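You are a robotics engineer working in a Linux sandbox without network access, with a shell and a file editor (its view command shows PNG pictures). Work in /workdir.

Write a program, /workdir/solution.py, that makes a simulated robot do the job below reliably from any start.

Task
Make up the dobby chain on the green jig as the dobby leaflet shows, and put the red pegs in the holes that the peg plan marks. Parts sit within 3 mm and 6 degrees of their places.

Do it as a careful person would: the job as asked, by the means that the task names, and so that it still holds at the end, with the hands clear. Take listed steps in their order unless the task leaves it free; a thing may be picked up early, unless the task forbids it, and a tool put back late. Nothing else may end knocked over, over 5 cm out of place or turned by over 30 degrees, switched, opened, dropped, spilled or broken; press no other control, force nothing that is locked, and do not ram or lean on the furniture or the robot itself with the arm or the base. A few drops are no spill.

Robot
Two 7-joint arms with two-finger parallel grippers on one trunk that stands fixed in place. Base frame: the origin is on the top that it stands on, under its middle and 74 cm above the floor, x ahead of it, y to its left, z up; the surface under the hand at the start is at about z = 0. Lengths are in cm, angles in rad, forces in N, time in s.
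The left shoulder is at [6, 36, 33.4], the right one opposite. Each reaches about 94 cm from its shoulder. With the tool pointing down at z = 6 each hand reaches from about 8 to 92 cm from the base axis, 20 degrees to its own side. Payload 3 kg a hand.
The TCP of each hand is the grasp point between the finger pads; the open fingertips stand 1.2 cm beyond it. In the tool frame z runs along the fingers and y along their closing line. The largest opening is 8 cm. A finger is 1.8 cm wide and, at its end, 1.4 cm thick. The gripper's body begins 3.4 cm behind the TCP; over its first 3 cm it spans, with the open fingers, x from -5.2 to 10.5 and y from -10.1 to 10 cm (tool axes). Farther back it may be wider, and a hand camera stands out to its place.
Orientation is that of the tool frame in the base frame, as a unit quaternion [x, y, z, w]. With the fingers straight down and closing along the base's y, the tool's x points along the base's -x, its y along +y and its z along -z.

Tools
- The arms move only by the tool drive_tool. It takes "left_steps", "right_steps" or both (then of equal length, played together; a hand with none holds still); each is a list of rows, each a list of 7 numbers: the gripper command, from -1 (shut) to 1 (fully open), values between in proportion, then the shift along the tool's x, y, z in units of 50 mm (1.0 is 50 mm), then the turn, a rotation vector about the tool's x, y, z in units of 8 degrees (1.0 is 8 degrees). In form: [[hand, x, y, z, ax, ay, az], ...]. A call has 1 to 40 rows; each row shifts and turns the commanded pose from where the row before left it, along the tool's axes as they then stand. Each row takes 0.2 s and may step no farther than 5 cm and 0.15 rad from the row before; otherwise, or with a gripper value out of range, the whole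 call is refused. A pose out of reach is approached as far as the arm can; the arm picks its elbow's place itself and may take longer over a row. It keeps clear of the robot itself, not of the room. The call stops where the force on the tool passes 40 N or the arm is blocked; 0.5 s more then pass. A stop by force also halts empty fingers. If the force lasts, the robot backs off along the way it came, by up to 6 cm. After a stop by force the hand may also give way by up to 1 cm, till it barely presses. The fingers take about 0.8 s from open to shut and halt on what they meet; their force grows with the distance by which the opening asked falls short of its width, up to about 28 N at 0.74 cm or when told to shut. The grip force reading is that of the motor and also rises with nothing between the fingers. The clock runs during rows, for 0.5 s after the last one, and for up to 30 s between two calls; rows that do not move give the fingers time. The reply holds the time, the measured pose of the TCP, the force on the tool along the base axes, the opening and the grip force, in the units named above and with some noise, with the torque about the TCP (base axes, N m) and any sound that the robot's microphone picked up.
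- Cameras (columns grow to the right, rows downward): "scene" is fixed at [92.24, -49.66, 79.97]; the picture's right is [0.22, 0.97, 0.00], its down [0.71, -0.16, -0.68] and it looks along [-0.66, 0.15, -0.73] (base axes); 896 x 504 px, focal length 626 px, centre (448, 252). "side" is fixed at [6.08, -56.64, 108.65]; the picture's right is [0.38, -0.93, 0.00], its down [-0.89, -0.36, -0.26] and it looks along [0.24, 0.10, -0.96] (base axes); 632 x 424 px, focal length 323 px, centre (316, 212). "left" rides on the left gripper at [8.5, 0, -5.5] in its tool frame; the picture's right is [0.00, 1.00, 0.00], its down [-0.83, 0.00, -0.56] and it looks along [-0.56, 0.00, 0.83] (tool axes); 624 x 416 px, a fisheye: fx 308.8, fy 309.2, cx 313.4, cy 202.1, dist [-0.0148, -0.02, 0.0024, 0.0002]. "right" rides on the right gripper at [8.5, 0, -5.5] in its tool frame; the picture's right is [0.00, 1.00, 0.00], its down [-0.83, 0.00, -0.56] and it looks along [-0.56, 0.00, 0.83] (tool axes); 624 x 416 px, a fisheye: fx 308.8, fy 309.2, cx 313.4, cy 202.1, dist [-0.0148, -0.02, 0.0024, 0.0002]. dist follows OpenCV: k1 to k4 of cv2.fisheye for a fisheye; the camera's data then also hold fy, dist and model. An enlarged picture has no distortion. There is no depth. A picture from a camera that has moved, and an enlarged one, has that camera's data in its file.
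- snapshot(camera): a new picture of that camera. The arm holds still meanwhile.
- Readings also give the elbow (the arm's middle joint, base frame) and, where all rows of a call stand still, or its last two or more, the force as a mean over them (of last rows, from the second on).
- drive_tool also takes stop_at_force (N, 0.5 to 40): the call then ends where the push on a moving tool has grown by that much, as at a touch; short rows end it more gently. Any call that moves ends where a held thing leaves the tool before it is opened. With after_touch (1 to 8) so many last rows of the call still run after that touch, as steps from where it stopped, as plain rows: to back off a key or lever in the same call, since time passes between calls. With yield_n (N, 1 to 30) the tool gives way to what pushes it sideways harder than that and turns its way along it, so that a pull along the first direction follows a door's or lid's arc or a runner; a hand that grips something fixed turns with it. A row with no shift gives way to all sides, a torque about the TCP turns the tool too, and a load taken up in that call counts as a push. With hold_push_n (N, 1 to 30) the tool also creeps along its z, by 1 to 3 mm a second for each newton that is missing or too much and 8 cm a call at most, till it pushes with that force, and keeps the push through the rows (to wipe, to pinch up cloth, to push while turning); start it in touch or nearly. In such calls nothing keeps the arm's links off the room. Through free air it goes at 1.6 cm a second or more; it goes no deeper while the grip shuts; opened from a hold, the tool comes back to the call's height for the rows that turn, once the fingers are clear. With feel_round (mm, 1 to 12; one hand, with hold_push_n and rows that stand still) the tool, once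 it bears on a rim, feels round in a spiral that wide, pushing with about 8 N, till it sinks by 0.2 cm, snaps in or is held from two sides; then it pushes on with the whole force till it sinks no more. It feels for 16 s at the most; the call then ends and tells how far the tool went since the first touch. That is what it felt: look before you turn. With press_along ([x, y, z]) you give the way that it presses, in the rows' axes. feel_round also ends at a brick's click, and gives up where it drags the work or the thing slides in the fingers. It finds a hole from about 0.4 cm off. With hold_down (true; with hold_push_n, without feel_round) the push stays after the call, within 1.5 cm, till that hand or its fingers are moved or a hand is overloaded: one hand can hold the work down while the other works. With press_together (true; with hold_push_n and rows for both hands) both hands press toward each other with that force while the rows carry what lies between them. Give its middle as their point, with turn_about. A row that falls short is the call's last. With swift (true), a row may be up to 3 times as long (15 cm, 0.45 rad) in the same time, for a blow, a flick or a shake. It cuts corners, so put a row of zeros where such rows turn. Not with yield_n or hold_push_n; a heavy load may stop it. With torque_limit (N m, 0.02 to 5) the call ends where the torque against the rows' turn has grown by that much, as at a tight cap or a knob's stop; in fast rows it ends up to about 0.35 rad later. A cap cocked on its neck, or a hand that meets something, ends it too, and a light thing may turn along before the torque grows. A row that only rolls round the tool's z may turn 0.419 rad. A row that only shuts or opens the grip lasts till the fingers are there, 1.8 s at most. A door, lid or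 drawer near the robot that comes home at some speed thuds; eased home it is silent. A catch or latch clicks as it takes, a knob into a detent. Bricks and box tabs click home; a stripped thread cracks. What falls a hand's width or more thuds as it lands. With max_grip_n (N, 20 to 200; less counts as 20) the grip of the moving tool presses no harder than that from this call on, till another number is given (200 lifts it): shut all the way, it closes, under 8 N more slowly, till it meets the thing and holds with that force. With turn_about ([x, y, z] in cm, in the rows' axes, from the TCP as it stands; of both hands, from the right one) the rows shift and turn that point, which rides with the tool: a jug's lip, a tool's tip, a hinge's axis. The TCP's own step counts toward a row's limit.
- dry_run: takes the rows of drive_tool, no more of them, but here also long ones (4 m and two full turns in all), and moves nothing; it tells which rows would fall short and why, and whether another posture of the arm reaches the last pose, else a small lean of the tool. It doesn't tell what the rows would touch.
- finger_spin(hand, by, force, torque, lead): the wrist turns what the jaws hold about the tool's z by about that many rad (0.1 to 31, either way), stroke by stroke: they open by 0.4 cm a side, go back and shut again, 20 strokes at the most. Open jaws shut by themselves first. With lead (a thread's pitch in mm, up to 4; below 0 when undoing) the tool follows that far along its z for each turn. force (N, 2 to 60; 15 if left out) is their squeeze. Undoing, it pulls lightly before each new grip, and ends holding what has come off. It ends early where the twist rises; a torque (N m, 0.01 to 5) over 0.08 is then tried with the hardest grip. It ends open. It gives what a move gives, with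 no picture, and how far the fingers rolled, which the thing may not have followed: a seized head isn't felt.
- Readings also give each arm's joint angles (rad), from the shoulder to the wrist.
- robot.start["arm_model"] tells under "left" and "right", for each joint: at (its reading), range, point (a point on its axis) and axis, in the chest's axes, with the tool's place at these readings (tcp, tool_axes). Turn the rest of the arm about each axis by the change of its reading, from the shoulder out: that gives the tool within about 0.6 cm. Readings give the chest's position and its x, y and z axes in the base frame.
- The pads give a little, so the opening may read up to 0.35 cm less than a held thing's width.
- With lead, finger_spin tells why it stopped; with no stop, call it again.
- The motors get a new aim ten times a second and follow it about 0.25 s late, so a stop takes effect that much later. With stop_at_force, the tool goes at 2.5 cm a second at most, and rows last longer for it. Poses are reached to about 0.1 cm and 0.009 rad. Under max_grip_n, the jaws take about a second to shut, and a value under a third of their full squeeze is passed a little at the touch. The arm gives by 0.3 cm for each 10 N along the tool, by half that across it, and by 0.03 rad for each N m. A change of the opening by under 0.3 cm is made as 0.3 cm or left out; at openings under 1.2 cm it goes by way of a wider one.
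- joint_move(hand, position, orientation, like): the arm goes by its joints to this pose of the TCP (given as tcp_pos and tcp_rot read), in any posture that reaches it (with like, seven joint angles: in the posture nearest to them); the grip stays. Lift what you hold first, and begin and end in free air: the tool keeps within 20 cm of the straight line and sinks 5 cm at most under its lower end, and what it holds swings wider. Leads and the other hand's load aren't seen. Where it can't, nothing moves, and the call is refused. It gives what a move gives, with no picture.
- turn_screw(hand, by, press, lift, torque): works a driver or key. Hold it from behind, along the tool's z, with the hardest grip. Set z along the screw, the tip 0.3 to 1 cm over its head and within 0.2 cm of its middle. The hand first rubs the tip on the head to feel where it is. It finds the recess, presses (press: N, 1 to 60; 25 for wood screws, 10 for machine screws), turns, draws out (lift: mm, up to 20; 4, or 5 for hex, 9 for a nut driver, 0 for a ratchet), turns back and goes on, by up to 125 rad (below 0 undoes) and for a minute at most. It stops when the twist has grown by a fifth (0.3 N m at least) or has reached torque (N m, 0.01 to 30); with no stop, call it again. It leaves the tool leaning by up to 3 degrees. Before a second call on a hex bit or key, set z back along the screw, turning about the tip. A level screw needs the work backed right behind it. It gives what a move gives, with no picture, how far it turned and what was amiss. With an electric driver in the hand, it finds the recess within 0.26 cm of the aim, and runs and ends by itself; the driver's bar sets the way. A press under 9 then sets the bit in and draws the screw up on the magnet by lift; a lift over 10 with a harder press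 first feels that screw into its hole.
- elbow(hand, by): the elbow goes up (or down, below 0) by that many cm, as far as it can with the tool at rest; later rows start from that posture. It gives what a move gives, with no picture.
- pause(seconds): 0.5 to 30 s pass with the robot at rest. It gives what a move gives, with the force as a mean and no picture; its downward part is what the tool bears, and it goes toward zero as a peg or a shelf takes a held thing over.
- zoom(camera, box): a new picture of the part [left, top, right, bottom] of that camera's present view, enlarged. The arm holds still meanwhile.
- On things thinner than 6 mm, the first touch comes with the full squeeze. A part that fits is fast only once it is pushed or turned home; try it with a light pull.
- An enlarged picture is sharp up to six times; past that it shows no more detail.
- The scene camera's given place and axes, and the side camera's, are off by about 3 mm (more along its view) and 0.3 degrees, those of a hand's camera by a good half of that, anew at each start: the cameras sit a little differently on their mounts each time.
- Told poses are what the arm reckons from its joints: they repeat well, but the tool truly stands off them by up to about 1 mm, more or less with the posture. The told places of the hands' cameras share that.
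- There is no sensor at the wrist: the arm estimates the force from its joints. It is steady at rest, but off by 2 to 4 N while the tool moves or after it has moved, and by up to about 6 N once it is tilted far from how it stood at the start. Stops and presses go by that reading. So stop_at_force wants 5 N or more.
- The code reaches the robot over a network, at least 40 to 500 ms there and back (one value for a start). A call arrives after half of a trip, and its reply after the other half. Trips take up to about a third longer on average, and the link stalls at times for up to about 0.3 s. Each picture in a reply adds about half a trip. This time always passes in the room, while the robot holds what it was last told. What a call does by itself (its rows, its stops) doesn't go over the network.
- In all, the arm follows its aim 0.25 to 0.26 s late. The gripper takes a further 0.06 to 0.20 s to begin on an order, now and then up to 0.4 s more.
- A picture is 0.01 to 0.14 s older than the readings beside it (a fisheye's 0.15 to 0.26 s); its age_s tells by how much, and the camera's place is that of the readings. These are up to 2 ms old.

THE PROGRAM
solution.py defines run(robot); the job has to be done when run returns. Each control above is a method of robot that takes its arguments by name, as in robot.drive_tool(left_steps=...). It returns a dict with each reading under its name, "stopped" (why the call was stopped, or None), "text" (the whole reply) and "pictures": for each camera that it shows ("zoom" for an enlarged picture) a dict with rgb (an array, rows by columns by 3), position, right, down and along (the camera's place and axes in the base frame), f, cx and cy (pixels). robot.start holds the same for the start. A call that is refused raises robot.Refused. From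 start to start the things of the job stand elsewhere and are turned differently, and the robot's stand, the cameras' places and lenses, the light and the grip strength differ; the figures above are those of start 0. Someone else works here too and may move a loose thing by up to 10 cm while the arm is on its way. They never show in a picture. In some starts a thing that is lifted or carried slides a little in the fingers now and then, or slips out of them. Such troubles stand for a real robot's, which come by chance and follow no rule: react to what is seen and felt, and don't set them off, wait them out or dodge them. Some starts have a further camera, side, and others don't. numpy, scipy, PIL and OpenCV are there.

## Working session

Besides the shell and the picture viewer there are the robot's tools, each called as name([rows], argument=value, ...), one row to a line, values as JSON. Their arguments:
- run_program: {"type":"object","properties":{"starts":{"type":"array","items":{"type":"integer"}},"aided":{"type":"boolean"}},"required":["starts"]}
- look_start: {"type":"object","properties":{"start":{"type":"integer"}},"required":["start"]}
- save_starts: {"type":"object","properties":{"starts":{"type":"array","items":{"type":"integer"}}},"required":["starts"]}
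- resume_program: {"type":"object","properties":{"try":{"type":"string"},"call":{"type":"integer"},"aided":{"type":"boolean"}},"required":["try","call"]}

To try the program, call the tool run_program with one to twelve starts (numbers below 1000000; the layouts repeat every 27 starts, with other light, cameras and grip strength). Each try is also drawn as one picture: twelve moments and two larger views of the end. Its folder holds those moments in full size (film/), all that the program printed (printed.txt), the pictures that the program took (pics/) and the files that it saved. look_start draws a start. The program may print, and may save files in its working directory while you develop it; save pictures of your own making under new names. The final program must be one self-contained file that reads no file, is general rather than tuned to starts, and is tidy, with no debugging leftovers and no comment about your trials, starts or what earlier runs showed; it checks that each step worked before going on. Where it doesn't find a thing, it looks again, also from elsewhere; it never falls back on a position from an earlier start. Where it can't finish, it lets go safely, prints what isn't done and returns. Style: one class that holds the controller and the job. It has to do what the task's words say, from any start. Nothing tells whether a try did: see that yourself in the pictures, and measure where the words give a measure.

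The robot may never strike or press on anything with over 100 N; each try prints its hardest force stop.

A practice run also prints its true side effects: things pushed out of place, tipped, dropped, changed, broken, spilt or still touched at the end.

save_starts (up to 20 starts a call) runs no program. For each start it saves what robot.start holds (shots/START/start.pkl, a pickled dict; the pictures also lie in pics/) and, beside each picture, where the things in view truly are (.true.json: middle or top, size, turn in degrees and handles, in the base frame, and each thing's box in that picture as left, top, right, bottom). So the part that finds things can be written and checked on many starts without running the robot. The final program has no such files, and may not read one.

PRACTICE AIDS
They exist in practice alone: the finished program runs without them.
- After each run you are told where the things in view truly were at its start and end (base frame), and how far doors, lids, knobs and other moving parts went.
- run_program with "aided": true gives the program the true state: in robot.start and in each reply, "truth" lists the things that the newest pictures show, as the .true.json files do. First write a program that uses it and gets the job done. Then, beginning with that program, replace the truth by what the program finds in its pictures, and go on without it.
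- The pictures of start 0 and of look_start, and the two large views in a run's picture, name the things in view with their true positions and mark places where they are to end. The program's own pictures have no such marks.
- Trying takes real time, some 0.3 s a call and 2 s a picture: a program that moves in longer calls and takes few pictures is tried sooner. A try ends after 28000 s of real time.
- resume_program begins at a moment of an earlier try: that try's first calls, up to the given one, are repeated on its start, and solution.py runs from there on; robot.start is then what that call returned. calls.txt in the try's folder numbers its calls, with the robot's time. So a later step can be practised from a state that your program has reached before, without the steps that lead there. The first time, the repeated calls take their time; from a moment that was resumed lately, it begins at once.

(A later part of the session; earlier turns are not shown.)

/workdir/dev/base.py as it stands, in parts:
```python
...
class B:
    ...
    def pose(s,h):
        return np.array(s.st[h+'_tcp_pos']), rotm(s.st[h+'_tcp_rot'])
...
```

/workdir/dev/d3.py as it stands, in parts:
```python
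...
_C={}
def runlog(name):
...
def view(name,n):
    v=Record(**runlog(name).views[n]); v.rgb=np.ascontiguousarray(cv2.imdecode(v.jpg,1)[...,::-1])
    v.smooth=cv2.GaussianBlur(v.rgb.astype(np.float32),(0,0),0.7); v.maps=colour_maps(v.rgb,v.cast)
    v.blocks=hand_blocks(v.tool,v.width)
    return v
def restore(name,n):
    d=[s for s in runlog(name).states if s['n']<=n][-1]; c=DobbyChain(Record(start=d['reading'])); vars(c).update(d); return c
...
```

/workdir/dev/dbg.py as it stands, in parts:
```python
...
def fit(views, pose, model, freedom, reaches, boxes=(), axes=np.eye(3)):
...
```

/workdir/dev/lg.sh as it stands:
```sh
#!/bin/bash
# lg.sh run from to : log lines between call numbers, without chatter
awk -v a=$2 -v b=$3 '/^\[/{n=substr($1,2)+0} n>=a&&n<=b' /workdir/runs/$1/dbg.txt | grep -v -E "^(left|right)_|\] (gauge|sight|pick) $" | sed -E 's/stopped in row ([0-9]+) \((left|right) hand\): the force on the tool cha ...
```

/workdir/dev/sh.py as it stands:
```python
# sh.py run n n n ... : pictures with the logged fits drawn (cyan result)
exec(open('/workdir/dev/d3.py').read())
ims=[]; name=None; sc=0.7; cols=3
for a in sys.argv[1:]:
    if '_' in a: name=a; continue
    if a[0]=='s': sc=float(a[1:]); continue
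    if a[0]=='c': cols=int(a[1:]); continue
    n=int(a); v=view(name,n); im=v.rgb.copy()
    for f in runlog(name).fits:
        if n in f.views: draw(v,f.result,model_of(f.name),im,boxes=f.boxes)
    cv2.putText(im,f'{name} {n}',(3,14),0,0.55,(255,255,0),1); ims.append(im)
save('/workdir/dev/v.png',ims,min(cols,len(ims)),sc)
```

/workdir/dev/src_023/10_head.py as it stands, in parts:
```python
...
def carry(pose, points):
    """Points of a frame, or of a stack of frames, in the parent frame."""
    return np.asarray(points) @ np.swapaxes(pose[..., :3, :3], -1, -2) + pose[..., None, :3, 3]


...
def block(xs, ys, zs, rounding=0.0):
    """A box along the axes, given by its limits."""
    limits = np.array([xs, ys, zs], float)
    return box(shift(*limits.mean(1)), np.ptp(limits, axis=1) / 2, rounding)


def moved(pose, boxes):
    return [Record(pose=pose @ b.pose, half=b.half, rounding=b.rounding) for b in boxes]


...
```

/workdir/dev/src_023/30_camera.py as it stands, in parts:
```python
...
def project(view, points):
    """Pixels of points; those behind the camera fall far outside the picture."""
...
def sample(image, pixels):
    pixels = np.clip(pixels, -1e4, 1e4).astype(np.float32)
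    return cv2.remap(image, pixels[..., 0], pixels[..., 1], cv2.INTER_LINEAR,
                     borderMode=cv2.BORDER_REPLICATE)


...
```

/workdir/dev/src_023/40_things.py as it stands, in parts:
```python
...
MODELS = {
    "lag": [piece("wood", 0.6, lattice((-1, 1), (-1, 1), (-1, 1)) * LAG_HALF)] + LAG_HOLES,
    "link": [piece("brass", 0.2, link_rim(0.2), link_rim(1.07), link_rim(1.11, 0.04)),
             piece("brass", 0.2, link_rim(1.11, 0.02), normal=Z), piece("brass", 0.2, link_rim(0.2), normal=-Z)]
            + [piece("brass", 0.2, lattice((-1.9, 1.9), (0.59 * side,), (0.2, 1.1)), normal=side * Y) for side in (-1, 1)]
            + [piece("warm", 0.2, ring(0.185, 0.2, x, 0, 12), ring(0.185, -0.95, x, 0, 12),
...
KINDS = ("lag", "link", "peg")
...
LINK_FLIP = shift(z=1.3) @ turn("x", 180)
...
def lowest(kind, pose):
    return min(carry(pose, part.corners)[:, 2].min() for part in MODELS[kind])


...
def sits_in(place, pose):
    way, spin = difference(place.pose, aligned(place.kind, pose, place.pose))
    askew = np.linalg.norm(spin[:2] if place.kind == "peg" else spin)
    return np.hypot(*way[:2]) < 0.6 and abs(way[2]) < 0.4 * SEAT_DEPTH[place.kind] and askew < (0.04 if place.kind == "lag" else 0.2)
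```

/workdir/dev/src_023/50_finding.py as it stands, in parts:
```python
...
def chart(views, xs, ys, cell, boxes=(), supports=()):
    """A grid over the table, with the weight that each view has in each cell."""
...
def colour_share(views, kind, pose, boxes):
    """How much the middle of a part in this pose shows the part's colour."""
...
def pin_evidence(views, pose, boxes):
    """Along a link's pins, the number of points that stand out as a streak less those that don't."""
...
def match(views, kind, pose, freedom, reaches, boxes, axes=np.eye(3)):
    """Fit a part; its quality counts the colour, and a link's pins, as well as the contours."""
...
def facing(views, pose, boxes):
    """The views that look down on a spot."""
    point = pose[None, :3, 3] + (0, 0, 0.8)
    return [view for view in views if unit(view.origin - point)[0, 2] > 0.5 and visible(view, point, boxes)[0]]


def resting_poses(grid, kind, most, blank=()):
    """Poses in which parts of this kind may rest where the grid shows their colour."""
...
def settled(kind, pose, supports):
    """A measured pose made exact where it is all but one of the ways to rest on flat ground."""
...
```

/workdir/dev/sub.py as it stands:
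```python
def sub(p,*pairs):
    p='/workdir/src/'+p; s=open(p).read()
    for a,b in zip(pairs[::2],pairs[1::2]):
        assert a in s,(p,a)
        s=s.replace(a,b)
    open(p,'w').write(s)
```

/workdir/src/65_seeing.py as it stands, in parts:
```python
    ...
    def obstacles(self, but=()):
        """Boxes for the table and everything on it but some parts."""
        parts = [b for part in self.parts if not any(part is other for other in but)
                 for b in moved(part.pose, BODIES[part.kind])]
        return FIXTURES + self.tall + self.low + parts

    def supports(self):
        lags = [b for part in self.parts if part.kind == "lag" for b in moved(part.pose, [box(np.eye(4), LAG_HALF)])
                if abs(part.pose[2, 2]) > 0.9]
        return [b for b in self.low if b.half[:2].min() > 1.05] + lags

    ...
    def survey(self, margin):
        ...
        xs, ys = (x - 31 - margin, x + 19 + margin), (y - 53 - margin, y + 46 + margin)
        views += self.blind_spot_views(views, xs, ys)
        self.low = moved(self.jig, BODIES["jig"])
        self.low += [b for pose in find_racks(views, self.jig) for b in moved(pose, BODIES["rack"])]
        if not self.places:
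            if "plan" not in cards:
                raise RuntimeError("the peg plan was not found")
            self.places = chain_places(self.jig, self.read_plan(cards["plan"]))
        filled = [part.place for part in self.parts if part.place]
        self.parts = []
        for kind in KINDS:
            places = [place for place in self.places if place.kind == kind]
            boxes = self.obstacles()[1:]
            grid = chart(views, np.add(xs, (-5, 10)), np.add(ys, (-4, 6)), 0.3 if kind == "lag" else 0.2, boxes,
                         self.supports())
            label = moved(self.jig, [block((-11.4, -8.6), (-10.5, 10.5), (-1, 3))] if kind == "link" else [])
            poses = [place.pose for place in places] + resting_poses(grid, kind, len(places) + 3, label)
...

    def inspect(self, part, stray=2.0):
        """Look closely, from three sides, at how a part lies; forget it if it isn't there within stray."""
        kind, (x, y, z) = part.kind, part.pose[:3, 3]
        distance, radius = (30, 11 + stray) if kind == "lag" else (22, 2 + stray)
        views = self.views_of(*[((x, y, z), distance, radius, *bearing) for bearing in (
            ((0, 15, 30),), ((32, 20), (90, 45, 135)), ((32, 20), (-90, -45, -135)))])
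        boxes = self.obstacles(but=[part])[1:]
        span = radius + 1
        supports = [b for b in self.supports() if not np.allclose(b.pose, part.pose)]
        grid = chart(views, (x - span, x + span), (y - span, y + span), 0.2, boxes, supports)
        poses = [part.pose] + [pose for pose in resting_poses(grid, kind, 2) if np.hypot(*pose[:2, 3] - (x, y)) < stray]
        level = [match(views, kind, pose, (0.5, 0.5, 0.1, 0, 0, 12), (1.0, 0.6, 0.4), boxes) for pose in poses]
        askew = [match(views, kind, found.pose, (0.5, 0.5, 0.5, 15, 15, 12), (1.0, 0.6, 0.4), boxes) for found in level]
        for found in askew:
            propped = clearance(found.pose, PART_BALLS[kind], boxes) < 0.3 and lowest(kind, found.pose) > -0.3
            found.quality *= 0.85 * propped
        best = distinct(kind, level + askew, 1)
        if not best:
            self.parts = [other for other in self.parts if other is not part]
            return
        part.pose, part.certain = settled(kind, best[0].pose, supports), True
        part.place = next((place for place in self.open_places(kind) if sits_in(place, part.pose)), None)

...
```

resume_program(try="023_start13", call=745, aided=true)

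```text
start 13: the program ran to its end; ended at 2719 s after 462 calls; force stops 0; side effects: none; picture: runs/025_start13/film.png
truly, at the start (base frame, cm): dobby lag middle [20.6, 25.0, 0.9], turned 17.0 degrees; dobby lag middle [46.6, 10.0, 0.9], turned -102.0 degrees; dobby lag middle [28.1, 36.3, 0.9], turned -11.0 degrees; dobby lag middle [31.1, 45.9, 0.9], turned 4.0 degrees; brass link middle [15.0, -26.1, 1.1], turned -139.0 degrees; brass link middle [35.9, -21.2, 1.1], turned -70.0 degrees; brass link middle [11.4, -19.5, 1.1], turned 114.0 degrees; brass link middle [48.9, -6.7, 1.1], turned -40.0 degrees; brass link middle [9.2, -14.0, 1.1], turned -91.0 degrees; brass link middle [46.7, -21.3, 1.1], turned 72.0 degrees; dobby peg middle [24.2, -34.5, 1.8], turned -142.0 degrees; dobby peg middle [15.3, -10.9, 1.8], turned -55.0 degrees; dobby peg middle [32.9, -33.7, 1.8], turned 117.0 degrees; dobby peg middle [16.5, 2.2, 1.8], turned -34.0 degrees; dobby peg middle [25.9, -6.3, 1.8], turned -6.0 degrees; dobby peg middle [20.0, 16.5, 1.8], turned -6.0 degrees
truly, at the end (base frame, cm): dobby lag middle [40.1, 7.0, 2.7], turned 90.0 degrees; dobby lag middle [31.3, 7.0, 2.7], turned -90.0 degrees; dobby lag middle [26.9, 7.0, 2.7], turned -90.0 degrees; dobby lag middle [35.7, 7.0, 2.7], turned -90.0 degrees; brass link middle [15.9, -31.6, 1.1], turned -22.0 degrees; brass link middle [29.1, 16.6, 3.4], turned -89.0 degrees; brass link middle [37.9, -2.5, 3.4], turned -91.0 degrees; brass link middle [33.5, -2.6, 3.4], turned -90.0 degrees; brass link middle [37.9, 16.6, 3.4], turned 89.0 degrees; brass link middle [29.1, -2.6, 3.4], turned 91.0 degrees; dobby peg middle [24.2, -34.5, 1.8], turned -142.0 degrees; dobby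 peg middle [15.3, -10.9, 1.8], turned -55.0 degrees; dobby peg middle [32.9, -33.7, 1.8], turned 117.0 degrees; dobby peg middle [16.5, 2.2, 1.8], turned -34.0 degrees; dobby peg middle [25.9, -6.3, 1.8], turned -6.0 degrees; dobby peg middle [20.0, 16.5, 1.8], turned -6.0 degrees
Setback: a link is no longer where it was seen.
Setback: a link is no longer where it was seen.
Setback: no way was found to take hold of a link.
Setback: no way was found to take hold of a link.
Setback: no way was found to take hold of a link.
Setback: no way was found to take hold of a link.
Setback: no loose link is to be seen.
Not done, still to be placed: 1 link(s), 10 peg(s)
calls 462 time 2719.0 cpu 262 stops [] feel_round:0 refused:0 no route:0 ] hand_over:0 ] nudge done:2 ] survey done:7
```

```bash
cd /workdir; grep -v -E '^\[[0-9]+\] +(joint|fit (plan|leaflet|rack))|^      (lag|peg)|SEATED|blind_spot|survey' runs/025_start13/dbg.txt | grep -v -E '^\[[0-9]+\] +fit ' | sed -E 's/ +/ /g' | cut -c1-170 | head -70
```

```text
[48] inspect link [ 12.62 -27.83 0.59] z[0.94 0.34 0. ] yaw110.0
[55] inspect done 2.1s [ 13.43 -27.59 1.1 ] z[ 0. 0. -1.] yaw111.2 | err [0.13 0.01 0. ] tyaw 21.0 ttilt 180
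 link [ 13.43 -27.59 1.1 ] z[ 0. 0. -1.] yaw111.2 
[55] next_pick link
[55] next_pick done 0.9s None
[55] dislodge link [ 13.43 -27.59 1.1 ] z[ 0. 0. -1.] yaw111.2
[55] set_aside link [ 13.43 -27.59 1.1 ] z[ 0. 0. -1.] yaw111.2
[55] set_aside done 0.9s False
[55] nudge left draw [ 3.76 -1.37 0. ] cost 0.6 tool [ 8.55 -21.32 1.73] z[-0.53 -0.45 -0.72] yaw-140.0
[60] drive left 1 [ 11.83 -17.51 10.49] w 8.0 F [-1.7 1.6 0.3] t 1760.5 
[61] drive left 3 [ 8.41 -21.21 5.51] w 8.0 F [-1.9 1.9 0.1] t 1762.3 
[62] drive left 19 {'stop_at_force': 6} [ 8.53 -21.24 1.75] w 8.0 F [-1.4 2.1 1.3] t 1767.2 
[63] drive left 1 [ 8.52 -21.23 1.76] w 8.0 F [-1.5 2.1 1.2] t 1768.4 
[64] drive left 11 {'stop_at_force': 12} [ 12.25 -22.67 1.86] w 8.0 F [-1.8 2. -0.1] t 1771.6 
[65] drive left 3 [ 12.29 -22.58 5.56] w 8.0 F [-1.3 0.7 0.6] t 1773.2 
[66] drive left 5 [ 11.89 -17.65 10.49] w 8.0 F [-1.4 0.3 -0.1] t 1775.3 
[66] inspect link [ 15.17 -28.15 1.1 ] z[ 0. 0. -1.] yaw111.3
[76] inspect done 1.8s [ 14.96 -29.3 1.1 ] z[ 0. 0. -1.] yaw92.8 | err [0.16 0.1 0. ] tyaw 3.0 ttilt 180
[76] nudge done 2.0s [ 14.96 -29.3 1.1 ] z[ 0. 0. -1.] yaw92.8
[76] set_aside link [ 14.96 -29.3 1.1 ] z[ 0. 0. -1.] yaw92.8
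[76] set_aside done 0.8s False
[76] nudge left draw [ 3.06 -2.57 0. ] cost 0.9 tool [ 11.72 -22.05 1.73] z[-0.6 -0.35 -0.72] yaw-150.0
[81] !! nudge a link is no longer where it was seen
[81] !! dislodge a link is no longer where it was seen
 link [ 14.8 -29.39 1.1 ] z[0. 0. 1.] yaw92.7 
[129] next_pick link
[129] next_pick done 0.7s None
[129] dislodge link [ 14.8 -29.39 1.1 ] z[0. 0. 1.] yaw92.7
[129] set_aside link [ 14.8 -29.39 1.1 ] z[0. 0. 1.] yaw92.7
[129] set_aside done 0.6s False
[129] nudge left draw [ 3.06 -2.57 0. ] cost 0.9 tool [ 11.56 -22.14 1.74] z[-0.6 -0.35 -0.72] yaw-150.0
[135] !! nudge a link is no longer where it was seen
[135] !! dislodge a link is no longer where it was seen
[185] inspect link [ 14.81 -29.38 1.1 ] z[0. 0. 1.] yaw93.6
[195] inspect done 1.3s [ 14.95 -29.3 1.1 ] z[ 0. 0. -1.] yaw92.7 | err [0.15 0.1 0. ] tyaw 3.0 ttilt 180
 link [ 14.95 -29.3 1.1 ] z[ 0. 0. -1.] yaw92.7 
[195] next_pick link
[195] next_pick done 0.6s None
[195] dislodge link [ 14.95 -29.3 1.1 ] z[ 0. 0. -1.] yaw92.7
[195] set_aside link [ 14.95 -29.3 1.1 ] z[ 0. 0. -1.] yaw92.7
[195] set_aside done 0.6s False
[195] nudge left draw [ 3.06 -2.57 0. ] cost 0.9 tool [ 11.71 -22.05 1.73] z[-0.6 -0.35 -0.72] yaw-150.0
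[200] drive left 1 [ 11.72 -22.08 10.57] w 8.0 F [-1.6 0.9 -0.6] t 2103.9 
[201] drive left 3 [ 11.56 -22.06 5.42] w 8.0 F [-0.2 0.8 1.1] t 2105.5 
[202] drive left 19 {'stop_at_force': 6} [ 11.62 -22.05 1.77] w 8.0 F [-1. 1.7 1.3] t 2110.3 
[203] drive left 1 [ 11.63 -22.05 1.78] w 8.0 F [-1. 1.7 1.1] t 2111.6 
[204] drive left 10 {'stop_at_force': 12} [ 14.68 -24.54 1.74] w 8.0 F [-0.6 2.5 0.8] t 2114.6 
[205] drive left 3 [ 14.71 -24.49 5.59] w 8.0 F [-0.7 1.3 -0.4] t 2116.2 
[206] drive left 5 [ 11.73 -22.04 10.51] w 8.0 F [-0.1 2.3 0.1] t 2118.3 
[206] inspect link [ 16.37 -30.65 1.1 ] z[ 0. 0. -1.] yaw92.5
[221] inspect done 1.3s [ 16.05 -31.57 1.1 ] z[ 0. -0. -1.] yaw68.2 | err [0.15 0.03 0. ] tyaw -22.0 ttilt 180
[221] nudge done 1.5s [ 16.05 -31.57 1.1 ] z[ 0. -0. -1.] yaw68.2
[221] set_aside link [ 16.05 -31.57 1.1 ] z[ 0. -0. -1.] yaw68.2
[221] set_aside done 0.5s False
[221] dislodge done 2.9s False
[268] inspect link [ 15.34 -31.31 0.59] z[ 0.93 -0.36 0. ] yaw68.9
[282] inspect done 1.6s [ 16.04 -31.58 1.1 ] z[ 0. -0. -1.] yaw67.9 | err [0.14 0.02 0. ] tyaw -22.0 ttilt 180
 link [ 16.04 -31.58 1.1 ] z[ 0. -0. -1.] yaw67.9 
[282] next_pick link
[282] next_pick done 0.6s None
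[282] dislodge link [ 16.04 -31.58 1.1 ] z[ 0. -0. -1.] yaw67.9
[282] set_aside link [ 16.04 -31.58 1.1 ] z[ 0. -0. -1.] yaw67.9
[282] set_aside done 0.6s False
[282] dislodge done 0.7s False
[329] inspect link [ 15.32 -31.32 0.59] z[ 0.93 -0.36 0. ] yaw69.0
[343] inspect done 1.4s [ 16.03 -31.57 1.1 ] z[ 0. -0. -1.] yaw68.1 | err [0.13 0.03 0. ] tyaw -22.0 ttilt 180
 link [ 16.03 -31.57 1.1 ] z[ 0. -0. -1.] yaw68.1 
[343] next_pick link
[343] next_pick done 0.6s None
[343] dislodge link [ 16.03 -31.57 1.1 ] z[ 0. -0. -1.] yaw68.1
```

```bash
cd /workdir; dev/lg.sh 025_start13 78 81 200; python3 dev/sh.py 025_start13 59 81 199 s0.55 c3
```

```text
[78] joint left 0 [ 17.51 -26.2 13.7 ] w 8.0 F [-1.2 0.9 0.6] t 1797.2 
[79] joint left 0 [ 11.7 -21.99 10.49] w 8.0 F [-0.1 2.2 0.6] t 1798.7 
[81] fit link q0.22 n90 moved [-0.06 -0.05 0. ] [ 0. -0. 0.73] | err [0.1 0.05 0. ] tyaw 3.0 ttilt 180
[81] !! nudge a link is no longer where it was seen
[81] !! dislodge a link is no longer where it was seen
[81] survey 
```

View /workdir/dev/v.png

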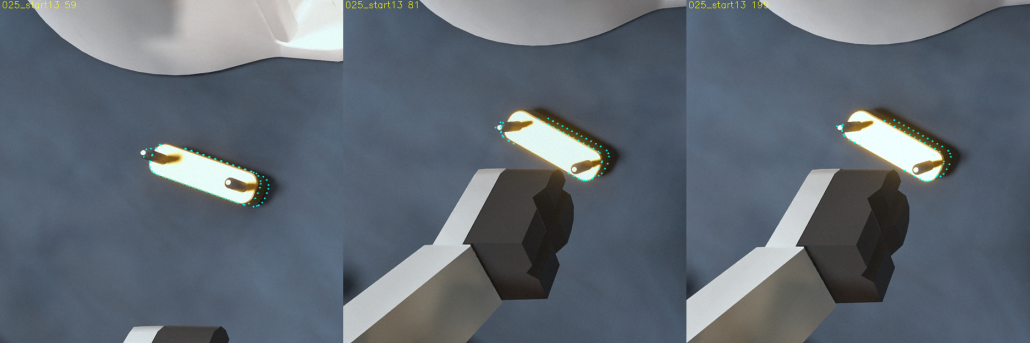

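```bash
cd /workdir; sed -n '/^def ramp/,$p' src/30_camera.py | grep -v '^$' | head -60; grep -B1 'pick a .* is no longer' runs/023_start*/dbg.txt | grep fit | sed -E 's/runs.//; s/.dbg.txt.//; s/ +/ /g' | cut -c1-150
```

```text
def ramp(value, low, high):
    return np.clip((value - low) / (high - low), 0, 1)
def hues(rgb):
    """Log ratios red to green and green to blue, and the log of green."""
    logs = np.log(cv2.GaussianBlur(rgb.astype(np.float32), (0, 0), 0.8) + 8)
    return logs[..., 0] - logs[..., 1], logs[..., 1] - logs[..., 2], logs[..., 1]
def table_hue(rgb):
    """The hue of the blue table top, which tells a camera's colour cast."""
    red, yellow, light = hues(rgb)
    bluish = (yellow < np.percentile(yellow, 25)) & (red < 0.1) & (light > 3.8) & (light < 5.2)
    return np.median(red[bluish]), np.median(yellow[bluish])
def colour_maps(rgb, cast):
    """How much each pixel looks like each material, from 0 to 1."""
    red, yellow, light = hues(rgb)
    red, yellow = red - cast[0], yellow - cast[1]
    lead = yellow - red
    wood = ramp(red, 0.08, 0.16) * ramp(yellow, 0.28, 0.36) * ramp(lead, 0.0, 0.07) * ramp(lead, 0.36, 0.27)
    glare = ramp(light, 5.3, 5.42) * (1 - wood)
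    return {
        "red": ramp(lead, -0.2, -0.5),
        "brass": np.maximum(ramp(lead, 0.22, 0.36) * ramp(red, 0.03, 0.12), glare),
        "wood": wood,
        "brown": ramp(lead, 0.07, 0.01) * ramp(lead, -0.35, -0.2) * ramp(yellow, 0.18, 0.28),
        "green": ramp(yellow, 0.12, 0.22) * ramp(red, 0.1, 0.02),
        "pale": ramp(yellow, 0.04, 0.1) * ramp(red, 0.0, 0.06) * ramp(light, 4.7, 4.95) * ramp(lead, -0.1, 0),
        "warm": ramp(red + yellow, 0.05, 0.3),
        "dark": ramp(light, 5.4, 3.2)}
023_start14[329] fit link q0.26 n89 moved [0. 0.01 0. ] [0. 0. 0.74] | err [ 0.04 -0.06 0. ] tyaw 30.0 ttilt 0
023_start17[707] fit link q0.19 n78 moved [ 0.06 -0.03 0. ] [0. 0. 0.48] | err [-0.07 0.07 -0. ] tyaw 27.0 ttilt 180
023_start17[759] fit link q0.19 n78 moved [0.12 0.03 0. ] [0. 0. 0.86] | err [-0.03 0.05 -0. ] tyaw 27.0 ttilt 180
023_start21[363] fit link q0.25 n96 moved [-0.05 0.13 0. ] [ 0. 0. -0.22] 
023_start21[750] fit link q0.07 n150 moved [-0.61 0.44 0. ] [-0. -0. -5.54] 
023_start21[1039] fit peg q0.03 n53 moved [-0.06 0. 0. ] [0. 0. 0.] 
```

```bash
cd /workdir; python3 dev/sh.py 023_start14 329 023_start17 707 023_start21 363 750 1039 s0.4 c5; cp dev/v.png dev/v2.png; cat > dev/i4.py <<'EOF'
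# quality terms of logged single-picture link fits
exec(open('/workdir/dev/d3.py').read())
for a in sys.argv[1:]:
    name,n=a.split(':'); n=int(n); v=view(name,n)
    for f in runlog(name).fits:
        if f.n==n and f.name in KINDS:
            r=fit([v],f.pose,MODELS[f.name],f.freedom,f.reaches,f.boxes,f.axes); c=carry(r.pose,[(0,0,0.2)])
            print(a,f'q{r.quality:.2f} colour {colour_share([v],f.name,r.pose,f.boxes):.2f} pins {pin_evidence([v],r.pose,f.boxes):.1f} {pin_evidence([v],r.pose@LINK_FLIP,f.boxes):.1f}',sample(v.smooth,project(v,c)[None])[0,0])
EOF
python3 dev/i4.py 025_start13:59 025_start13:81 025_start13:199 023_start14:329 023_start17:707 023_start21:363
```

```text
025_start13:59 q0.40 colour 0.72 pins 9.8 0.0 [232.25 251.46 247.36]
025_start13:81 q0.24 colour 0.99 pins 7.1 0.0 [225.28 246.25 241.3 ]
025_start13:199 q0.33 colour 0.99 pins 7.2 0.0 [238.94 254.43 254.42]
023_start14:329 q0.26 colour 0.99 pins -1.0 -9.7 [206.35 226.51 224.43]
023_start17:707 q0.19 colour 0.52 pins -2.2 -8.0 [142.62 104.82  44.6 ]
023_start21:363 q0.25 colour 0.99 pins 0.0 -12.0 [89.98 61.16 17.62]
```

View /workdir/dev/v2.png

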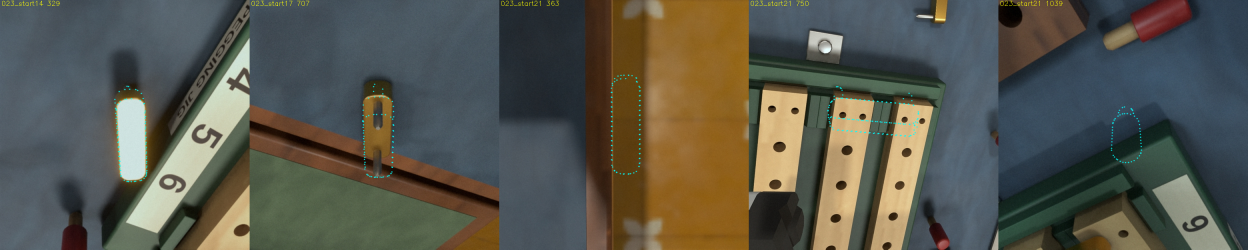

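```bash
cd /workdir; grep -E '\] (inspect|next_pick done|!! [a-z]+ )|^      link' runs/023_start21/dbg.txt | grep -v SEATED | sed -E 's/ +/ /g; s/ tool .*//' | awk 'NR>20' | cut -c1-130 | head -75
```

```text
[250] inspect done 2.3s [28.47 -8.85 1.1 ] z[ 0. 0. -1.] yaw162.4 | err [0.07 0.05 0. ] tyaw 73.0 ttilt 180
[250] inspect link [-6.06 52.33 1.1 ] z[0. 0. 1.] yaw90.3
[256] inspect done 2.4s [-6.23 53.82 1.1 ] z[0. 0. 1.] yaw90.1 
[256] inspect peg [46.57 0.86 0.6 ] z[0.99 0.1 0. ] yaw5.9
[267] inspect done 1.7s [46.7 0.94 0.6 ] z[1. 0.1 0. ] yaw5.6 
 link [ 40.84 -26.91 2.15] z[0. 0. 1.] yaw2.5 
 link [ 43.9 -35.49 1.1 ] z[0. 0. 1.] yaw99.0 
 link [ 9.19 -7.88 1.1 ] z[0. 0. 1.] yaw34.0 
 link [ 28.6 -38.02 1.1 ] z[0. 0. 1.] yaw121.1 
 link [28.47 -8.85 1.1 ] z[ 0. 0. -1.] yaw162.4 
 link [-6.23 53.82 1.1 ] z[0. 0. 1.] yaw90.1 
[267] next_pick done 0.6s [40.21 37.19 0.9 ] z[0. 0. 1.] yaw171.3 left w2.6 pitch15 gap1.00
[294] next_pick done 0.3s [17.17 22.38 0.9 ] z[0. 0. 1.] yaw1.1 right w2.6 pitch15 gap1.00
[325] next_pick done 1.5s [ 9.19 -7.88 1.1 ] z[0. 0. 1.] yaw34.0 left w4.0 pitch15 gap0.96
[358] next_pick done 1.7s [-6.23 53.82 1.1 ] z[0. 0. 1.] yaw90.1 left w1.15 pitch30 gap1.00
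[363] !! pick a link is no longer where it was seen
[413] inspect link [ 40.74 -27. 2.15] z[0. 0. 1.] yaw2.9
[422] inspect done 2.3s [ 40.79 -26.91 2.15] z[0. 0. 1.] yaw2.6 | err [-0.01 -0.01 0.15] tyaw -87.0 ttilt 0
[422] inspect link [28.12 -9.6 0.59] z[0.37 0.93 0. ] yaw158.1
[431] inspect done 2.4s [28.48 -8.92 1.1 ] z[ 0. 0. -1.] yaw162.7 | err [ 0.08 -0.02 0. ] tyaw 73.0 ttilt 180
[431] inspect peg [46.6 0.84 0.6 ] z[0.99 0.11 0. ] yaw6.4
[440] inspect done 1.1s [46.71 0.94 0.6 ] z[1. 0.1 0. ] yaw5.6 
 link [ 28.6 -38.03 1.1 ] z[0. 0. 1.] yaw121.3 
 link [ 43.91 -35.48 1.1 ] z[0. 0. 1.] yaw99.2 
 link [ 40.79 -26.91 2.15] z[0. 0. 1.] yaw2.6 
 link [44.4 -7.13 1.1 ] z[0. 0. 1.] yaw25.1 
 link [28.48 -8.92 1.1 ] z[ 0. 0. -1.] yaw162.7 
[440] next_pick done 1.2s [44.4 -7.13 1.1 ] z[0. 0. 1.] yaw25.1 left w1.15 pitch15 gap0.62
[448] !! pick the left hand closed on 0.0 cm instead of a link
[497] inspect link [ 40.74 -27.01 2.15] z[0. 0. 1.] yaw2.6
[506] inspect done 3.0s [ 40.79 -26.89 2.15] z[0. 0. 1.] yaw2.6 | err [-0.01 0.01 0.15] tyaw -87.0 ttilt 0
[506] inspect link [28.17 -9.69 0.59] z[0.25 0.97 0. ] yaw165.5
[515] inspect done 1.6s [28.49 -8.91 1.1 ] z[ 0. 0. -1.] yaw162.8 | err [ 0.09 -0.01 0. ] tyaw 73.0 ttilt 180
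[515] inspect link [44.43 -7.12 1.1 ] z[0. 0. 1.] yaw24.7
[524] inspect done 1.8s [44.53 -7.05 1.1 ] z[ 0. -0. -1.] yaw24.4 | err [0.13 0.05 0. ] tyaw -66.0 ttilt 180
[524] inspect peg [46.6 0.84 0.6 ] z[0.99 0.1 0. ] yaw6.0
[533] inspect done 1.1s [46.72 0.94 0.6 ] z[1. 0.1 0. ] yaw5.6 
 link [ 43.93 -35.5 1.1 ] z[0. 0. 1.] yaw99.2 
 link [ 28.6 -38.05 1.1 ] z[0. 0. 1.] yaw121.4 
 link [ 40.79 -26.89 2.15] z[0. 0. 1.] yaw2.6 
 link [28.49 -8.91 1.1 ] z[ 0. 0. -1.] yaw162.8 
 link [44.53 -7.05 1.1 ] z[ 0. -0. -1.] yaw24.4 
[533] next_pick done 1.0s [ 28.6 -38.05 1.1 ] z[0. 0. 1.] yaw121.4 right w1.15 pitch15 gap1.00
[552] !! refused joint_move it found no way there; nothing moved [ 0.74 0.09 -0.04 2.57 0.65 0.57 0.49] [ 1.15 0.35 -1.88 1.93 1.5
[569] next_pick done 0.4s [ 43.93 -35.5 1.1 ] z[0. 0. 1.] yaw99.2 right w1.15 pitch0 gap1.00
[597] next_pick done 0.3s [ 40.79 -26.89 2.15] z[0. 0. 1.] yaw2.6 right w1.15 pitch0 gap0.88
[609] !! insert the right arm was stopped on its way
[673] inspect link [ 49.72 -17.58 0.59] z[0.54 0.84 0. ] yaw147.5
[683] inspect done 1.8s [ 49.79 -17.46 0.59] z[0.53 0.85 0. ] yaw148.0 | err [ 0.09 0.04 -0.01] tyaw 65.0 ttilt 90
[683] inspect link [28.08 -9.7 0.59] z[0.31 0.95 0. ] yaw162.0
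[692] inspect done 2.4s [28.48 -8.91 1.1 ] z[ 0. 0. -1.] yaw162.7 | err [ 0.08 -0.01 0. ] tyaw 73.0 ttilt 180
[692] inspect link [44.7 -7.62 0.59] z[-0.49 0.87 0. ] yaw-150.4
[701] inspect done 1.9s [44.53 -7.04 1.1 ] z[ 0. -0. -1.] yaw24.5 | err [0.13 0.06 0. ] tyaw -66.0 ttilt 180
[701] inspect peg [46.59 0.87 0.6 ] z[1. 0.1 0. ] yaw5.5
[710] inspect done 1.1s [46.7 0.95 0.6 ] z[1. 0.1 0. ] yaw5.6 
 link [ 49.79 -17.46 0.59] z[0.53 0.85 0. ] yaw148.0 
 link [28.48 -8.91 1.1 ] z[ 0. 0. -1.] yaw162.7 
 link [44.53 -7.04 1.1 ] z[ 0. -0. -1.] yaw24.5 
[710] next_pick done 1.3s [ 49.79 -17.46 0.59] z[0.53 0.85 0. ] yaw148.0 left w0.85 pitch90 gap0.43
[742] next_pick done 3.9s [35.77 19.39 11.56] z[ 0.34 -0.81 -0.48] yaw12.4 left w4.0 pitch105 gap1.00
[750] !! pick a link is no longer where it was seen
[796] inspect link [40.5 25.37 0.59] z[0.99 0.14 0. ] yaw97.8
[805] inspect done 1.3s [40.6 25.48 0.59] z[0.99 0.14 0. ] yaw97.8 | err [ 0.1 0.08 -0.01] tyaw -172.0 ttilt 90
[805] inspect link [28.17 -9.72 0.59] z[0.29 0.96 0. ] yaw162.9
[814] inspect done 1.8s [28.49 -8.91 1.1 ] z[ 0. 0. -1.] yaw162.7 | err [ 0.09 -0.01 0. ] tyaw 73.0 ttilt 180
[814] inspect link [44.42 -7.15 1.1 ] z[ 0. -0. -1.] yaw24.8
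[823] inspect done 1.6s [44.53 -7.05 1.1 ] z[ 0. -0. -1.] yaw24.4 | err [0.13 0.05 0. ] tyaw -66.0 ttilt 180
[823] inspect peg [46.59 0.84 0.6 ] z[0.99 0.11 0. ] yaw6.3
[832] inspect done 0.8s [46.7 0.94 0.6 ] z[1. 0.1 0. ] yaw5.6 
[832] inspect peg [ 47.23 -22.3 0.6 ] z[-0.2 -0.98 0. ] yaw-101.5
[841] inspect done 0.9s [ 47.22 -22.17 0.6 ] z[-0.19 -0.98 0. ] yaw-101.0 
 link [40.6 25.48 0.59] z[0.99 0.14 0. ] yaw97.8 
 link [28.49 -8.91 1.1 ] z[ 0. 0. -1.] yaw162.7 
 link [44.53 -7.05 1.1 ] z[ 0. -0. -1.] yaw24.4 
[841] next_pick done 3.2s [40.6 25.48 0.59] z[0.99 0.14 0. ] yaw97.8 right w4.0 pitch105 gap0.86
```

```bash
cd /workdir; dev/lg.sh 023_start21 722 742 220 | grep -v fit; grep -h -A12 '\] rest ' runs/023_*/dbg.txt | grep 'rest done' | cut -c1-100;  grep -h 'stopped' runs/023_*/dbg.txt | grep stop_at | grep -v 'left the tool' | awk '{print $5,$6}' | sort | uniq -c
```

```text
[722] gauge done 0.1s tool in part [0.03 1.11 0.85] z[-0.34 -0.94 -0. ] yaw160.2
[722] hand_over 
[723] joint left 0 [35.6 19.95 25.33] w 0.82 F [1.5 1.3 0.4] t 1214.0 
[725] gauge done 0.1s tool in part [0.04 1.11 0.66] z[-0.36 -0.93 -0. ] yaw158.8
[726] drive right 1 [ 9.1 -79.16 36.91] w 5.18 F [ 0.3 0.1 -2. ] t 1216.6 
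[727] joint right 0 [ 58.58 -58.99 50.87] w 5.18 F [-1.1 -1.5 -2.7] t 1219.2 
[728] joint right 0 [52.59 -4.22 19.65] w 5.18 F [-0.7 -0.9 -0.8] t 1221.1 
[729] joint right 0 [41.83 4.27 16.72] w 5.18 F [ 0.2 -0.2 -0.4] t 1222.7 
[730] joint right 0 [37.08 8.38 29.07] w 5.18 F [0. 2.6 0.8] t 1224.5 
[731] drive right 4 [36.43 15.65 26.1 ] w 5.18 F [-1. 2. 1.8] t 1225.9 
[732] drive right 8 {'stop_at_force': 8} [35.91 18.31 25.09] w 5.18 F [ 0.1 1.5 -0.1] t 1228.1 
[733] drive right 1 [35.89 18.3 25.08] w 3.89 F [-2.7 0.3 0.8] t 1229.2 
[734] drive left 1 [35.55 19.93 25.34] w 1.82 F [0.4 2.8 0.8] t 1230.2 
[735] drive left 8 [35.01 26.27 34.2 ] w 1.82 F [2.4 2.1 0.3] t 1232.4 
[736] joint left 0 [ 9.05 79.22 36.91] w 1.82 F [0.9 0.2 0.9] t 1235.2 
[738] gauge done 0.3s tool in part [0.03 1.05 0.92] z[-0.02 -0.79 -0.61] yaw-86.0
[738] rest right
[739] drive right 40 {'stop_at_force': 6} [35.94 18.16 14.89] w 3.89 F [-0.2 3.5 3.6] t 1245.7 
[740] drive right 40 {'stop_at_force': 6} [35.95 18.08 11.99] w 3.89 F [-0.1 2. 0.4] t 1249.3 stopped in row 15 (right hand): the arm was blocked (forearm on something outside); the commanded pose is now the measured one
[741] drive right 1 [35.96 18.09 12.01] w 4.9 F [-0.2 2. 0.4] t 1250.3 
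[742] drive right 9 [35.9 18.29 24.99] w 4.9 F [-0.5 2.8 2. ] t 1252.7 
[742] rest done 0.1s [35.77 19.39 11.56] z[ 0.34 -0.81 -0.48] yaw12.4
[742] next_pick link
[742] next_pick done 3.9s [35.77 19.39 11.56] z[ 0.34 -0.81 -0.48] yaw12.4 left w4.0 pitch105 gap1.00 tool [35.66 18.77 12.29] z[ 0.24 0.32 -0.92] yaw107.3
[391] rest done 0.1s [32.95 -7.18  0.59] z[ 1.   -0.01  0.  ] yaw89.7
[471] rest done 0.1s [34.08 27.05  0.59] z[-1.  0.  0.] yaw-90.0
[742] rest done 0.1s [35.77 19.39 11.56] z[ 0.34 -0.81 -0.48] yaw12.4
[1300] rest done 0.1s [24.67 27.09  0.6 ] z[ 1. -0.  0.] yaw-0.0
[468] rest done 0.1s [24.82 26.78  0.59] z[ 1. -0.  0.] yaw89.7
      3 {'stop_at_force': 6}
    173 {'stop_at_force': 8}
```

```bash
cd /workdir; cat > /tmp/e3.py <<'EOF'
exec(open('dev/sub.py').read())
s=open('src/65_seeing.py').read()
a=s.index('        filled = [part.place for part in self.parts if part.place]'); b=s.index('    def inspect(')
s=s[:a]+'''        self.take_stock(views, np.add(xs, (-5, 10)), np.add(ys, (-4, 6)))
        for part in [part for part in self.parts if not part.certain]:
            self.inspect(part)

    def take_stock(self, views, xs, ys):
        """List the parts that these views show within some limits."""
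        filled = [part.place for part in self.parts if part.place]
        self.parts = []
        for kind in KINDS:
            places = [place for place in self.places if place.kind == kind]
            boxes = self.obstacles()[1:]
            grid = chart(views, xs, ys, 0.3 if kind == "lag" else 0.2, boxes, self.supports())
            label = moved(self.jig, [block((-11.4, -8.6), (-10.5, 10.5), (-1, 3))] if kind == "link" else [])
            poses = [place.pose for place in places] + resting_poses(grid, kind, len(places) + 3, label)
            reaches = (1.5, 0.7, 0.3) if kind == "lag" else (0.7, 0.3)
            matches = [match(facing(views, pose, boxes), kind, pose, (0.5, 0.5, 0.15, 0, 0, 8), reaches, boxes)
                       for pose in poses]
            for found in distinct(kind, matches, len(places)):
                place = next((place for place in filled if place.kind == kind and sits_in(place, found.pose)), None)
                plain = found.quality > 0.45 and found.pose[2, 2] > 0.9 and lowest(kind, found.pose) < 0.3
                pose = settled(kind, found.pose, self.supports()) if place is None else place.pose
                self.parts.append(Record(kind=kind, pose=pose, place=place, certain=plain or place is not None))

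'''+s[b:]
open('src/65_seeing.py','w').write(s)
EOF
python3 /tmp/e3.py; cat > dev/u1.py <<'EOF'
# redo logged surveys: python3 dev/u1.py 'pattern' -> candidates with quality and truth
exec(open('/workdir/dev/d3.py').read())
import re
NAMES={"lag":"dobby lag","link":"brass link","peg":"dobby peg"}
def surveys(name):
    out=[]; a=None
    for l in open(f'/workdir/runs/{name}/dbg.txt'):
        m=re.match(r'\[(\d+)\] (survey $|survey done|blind_spot_views done)',l)
        if not m: continue
        if m[2]=='survey ': a=int(m[1])
        elif m[2].startswith('blind'): b=int(m[1])
        else: out.append((a,b,int(m[1])))
    return out
def redo(name,a,b,e):
    c=restore(name,e); final=[s for s in runlog(name).states if s['n']==e][0]['parts']; c.parts=list(final)
    V=[view(name,n) for n in runlog(name).views if a<n<=b]
    truth={(t['name'],tuple(t['centre'])):t for v in V for t in v.truth}
    x,y=c.jig[:2,3]; log=[]
    global distinct
    inner=distinct
    def spy(kind,matches,most):
        log.append((kind,matches)); return inner(kind,matches,most)
    distinct=spy; c.take_stock(V,(x-44,x+37),(y-65,y+60)); distinct=inner
    return c,V,list(truth.values()),log,final
if __name__=='__main__':
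  for r in sorted(p for pat in sys.argv[1:] for p in glob.glob('/workdir/runs/'+pat)):
    name=os.path.basename(r)
    for a,b,e in surveys(name)[:6]:
        c,V,truth,log,final=redo(name,a,b,e); txt=''
        for kind,matches in log:
            T=[np.array(t['centre']) for t in truth if t['name']==NAMES[kind]]
            kept=[p for p in c.parts if p.kind==kind]; Q=[]
            for p in kept:
                q=max(m.quality for m in matches if np.linalg.norm(m.pose[:2,3]-p.pose[:2,3])<0.6)
                d=min([np.linalg.norm(t-p.pose[:3,3]) for t in T],default=9)
                if kind!='peg' and d>1.6: txt+=f' FALSE {kind} {p.pose[:3,3].round(1)} q{q:.2f}'
                elif kind!='peg' and d>0.45 and p.certain: txt+=f' WRONG {kind} {p.pose[:3,3].round(1)} q{q:.2f}'
                else: Q.append(q)
            for t in T:
                if min([np.linalg.norm(t-p.pose[:3,3]) for p in kept],default=9)>1.6:
                    txt+=f' MISS {kind} {t} q{max([m.quality for m in matches if np.linalg.norm(m.pose[:2,3]-t[:2])<1.5],default=-1):.2f}'
            txt+=f' |{len(kept)} {min(Q,default=0):.2f}'
        print(name[4:],a,txt,flush=True)
    _C.clear()
EOF
(python3 dev/u1.py '023_start1[1-7]' > /tmp/u1a.txt 2>&1 &  python3 dev/u1.py '023_start1[89]' '023_start2*' '023_start6' > /tmp/u1b.txt 2>&1; wait); cat /tmp/u1a.txt /tmp/u1b.txt | sed -E 's/ +/ /g'
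```

```text
Still running in the background as job /tmp/bash_jobs.1000/fd4a86efa3f0 (pid 7180).
```

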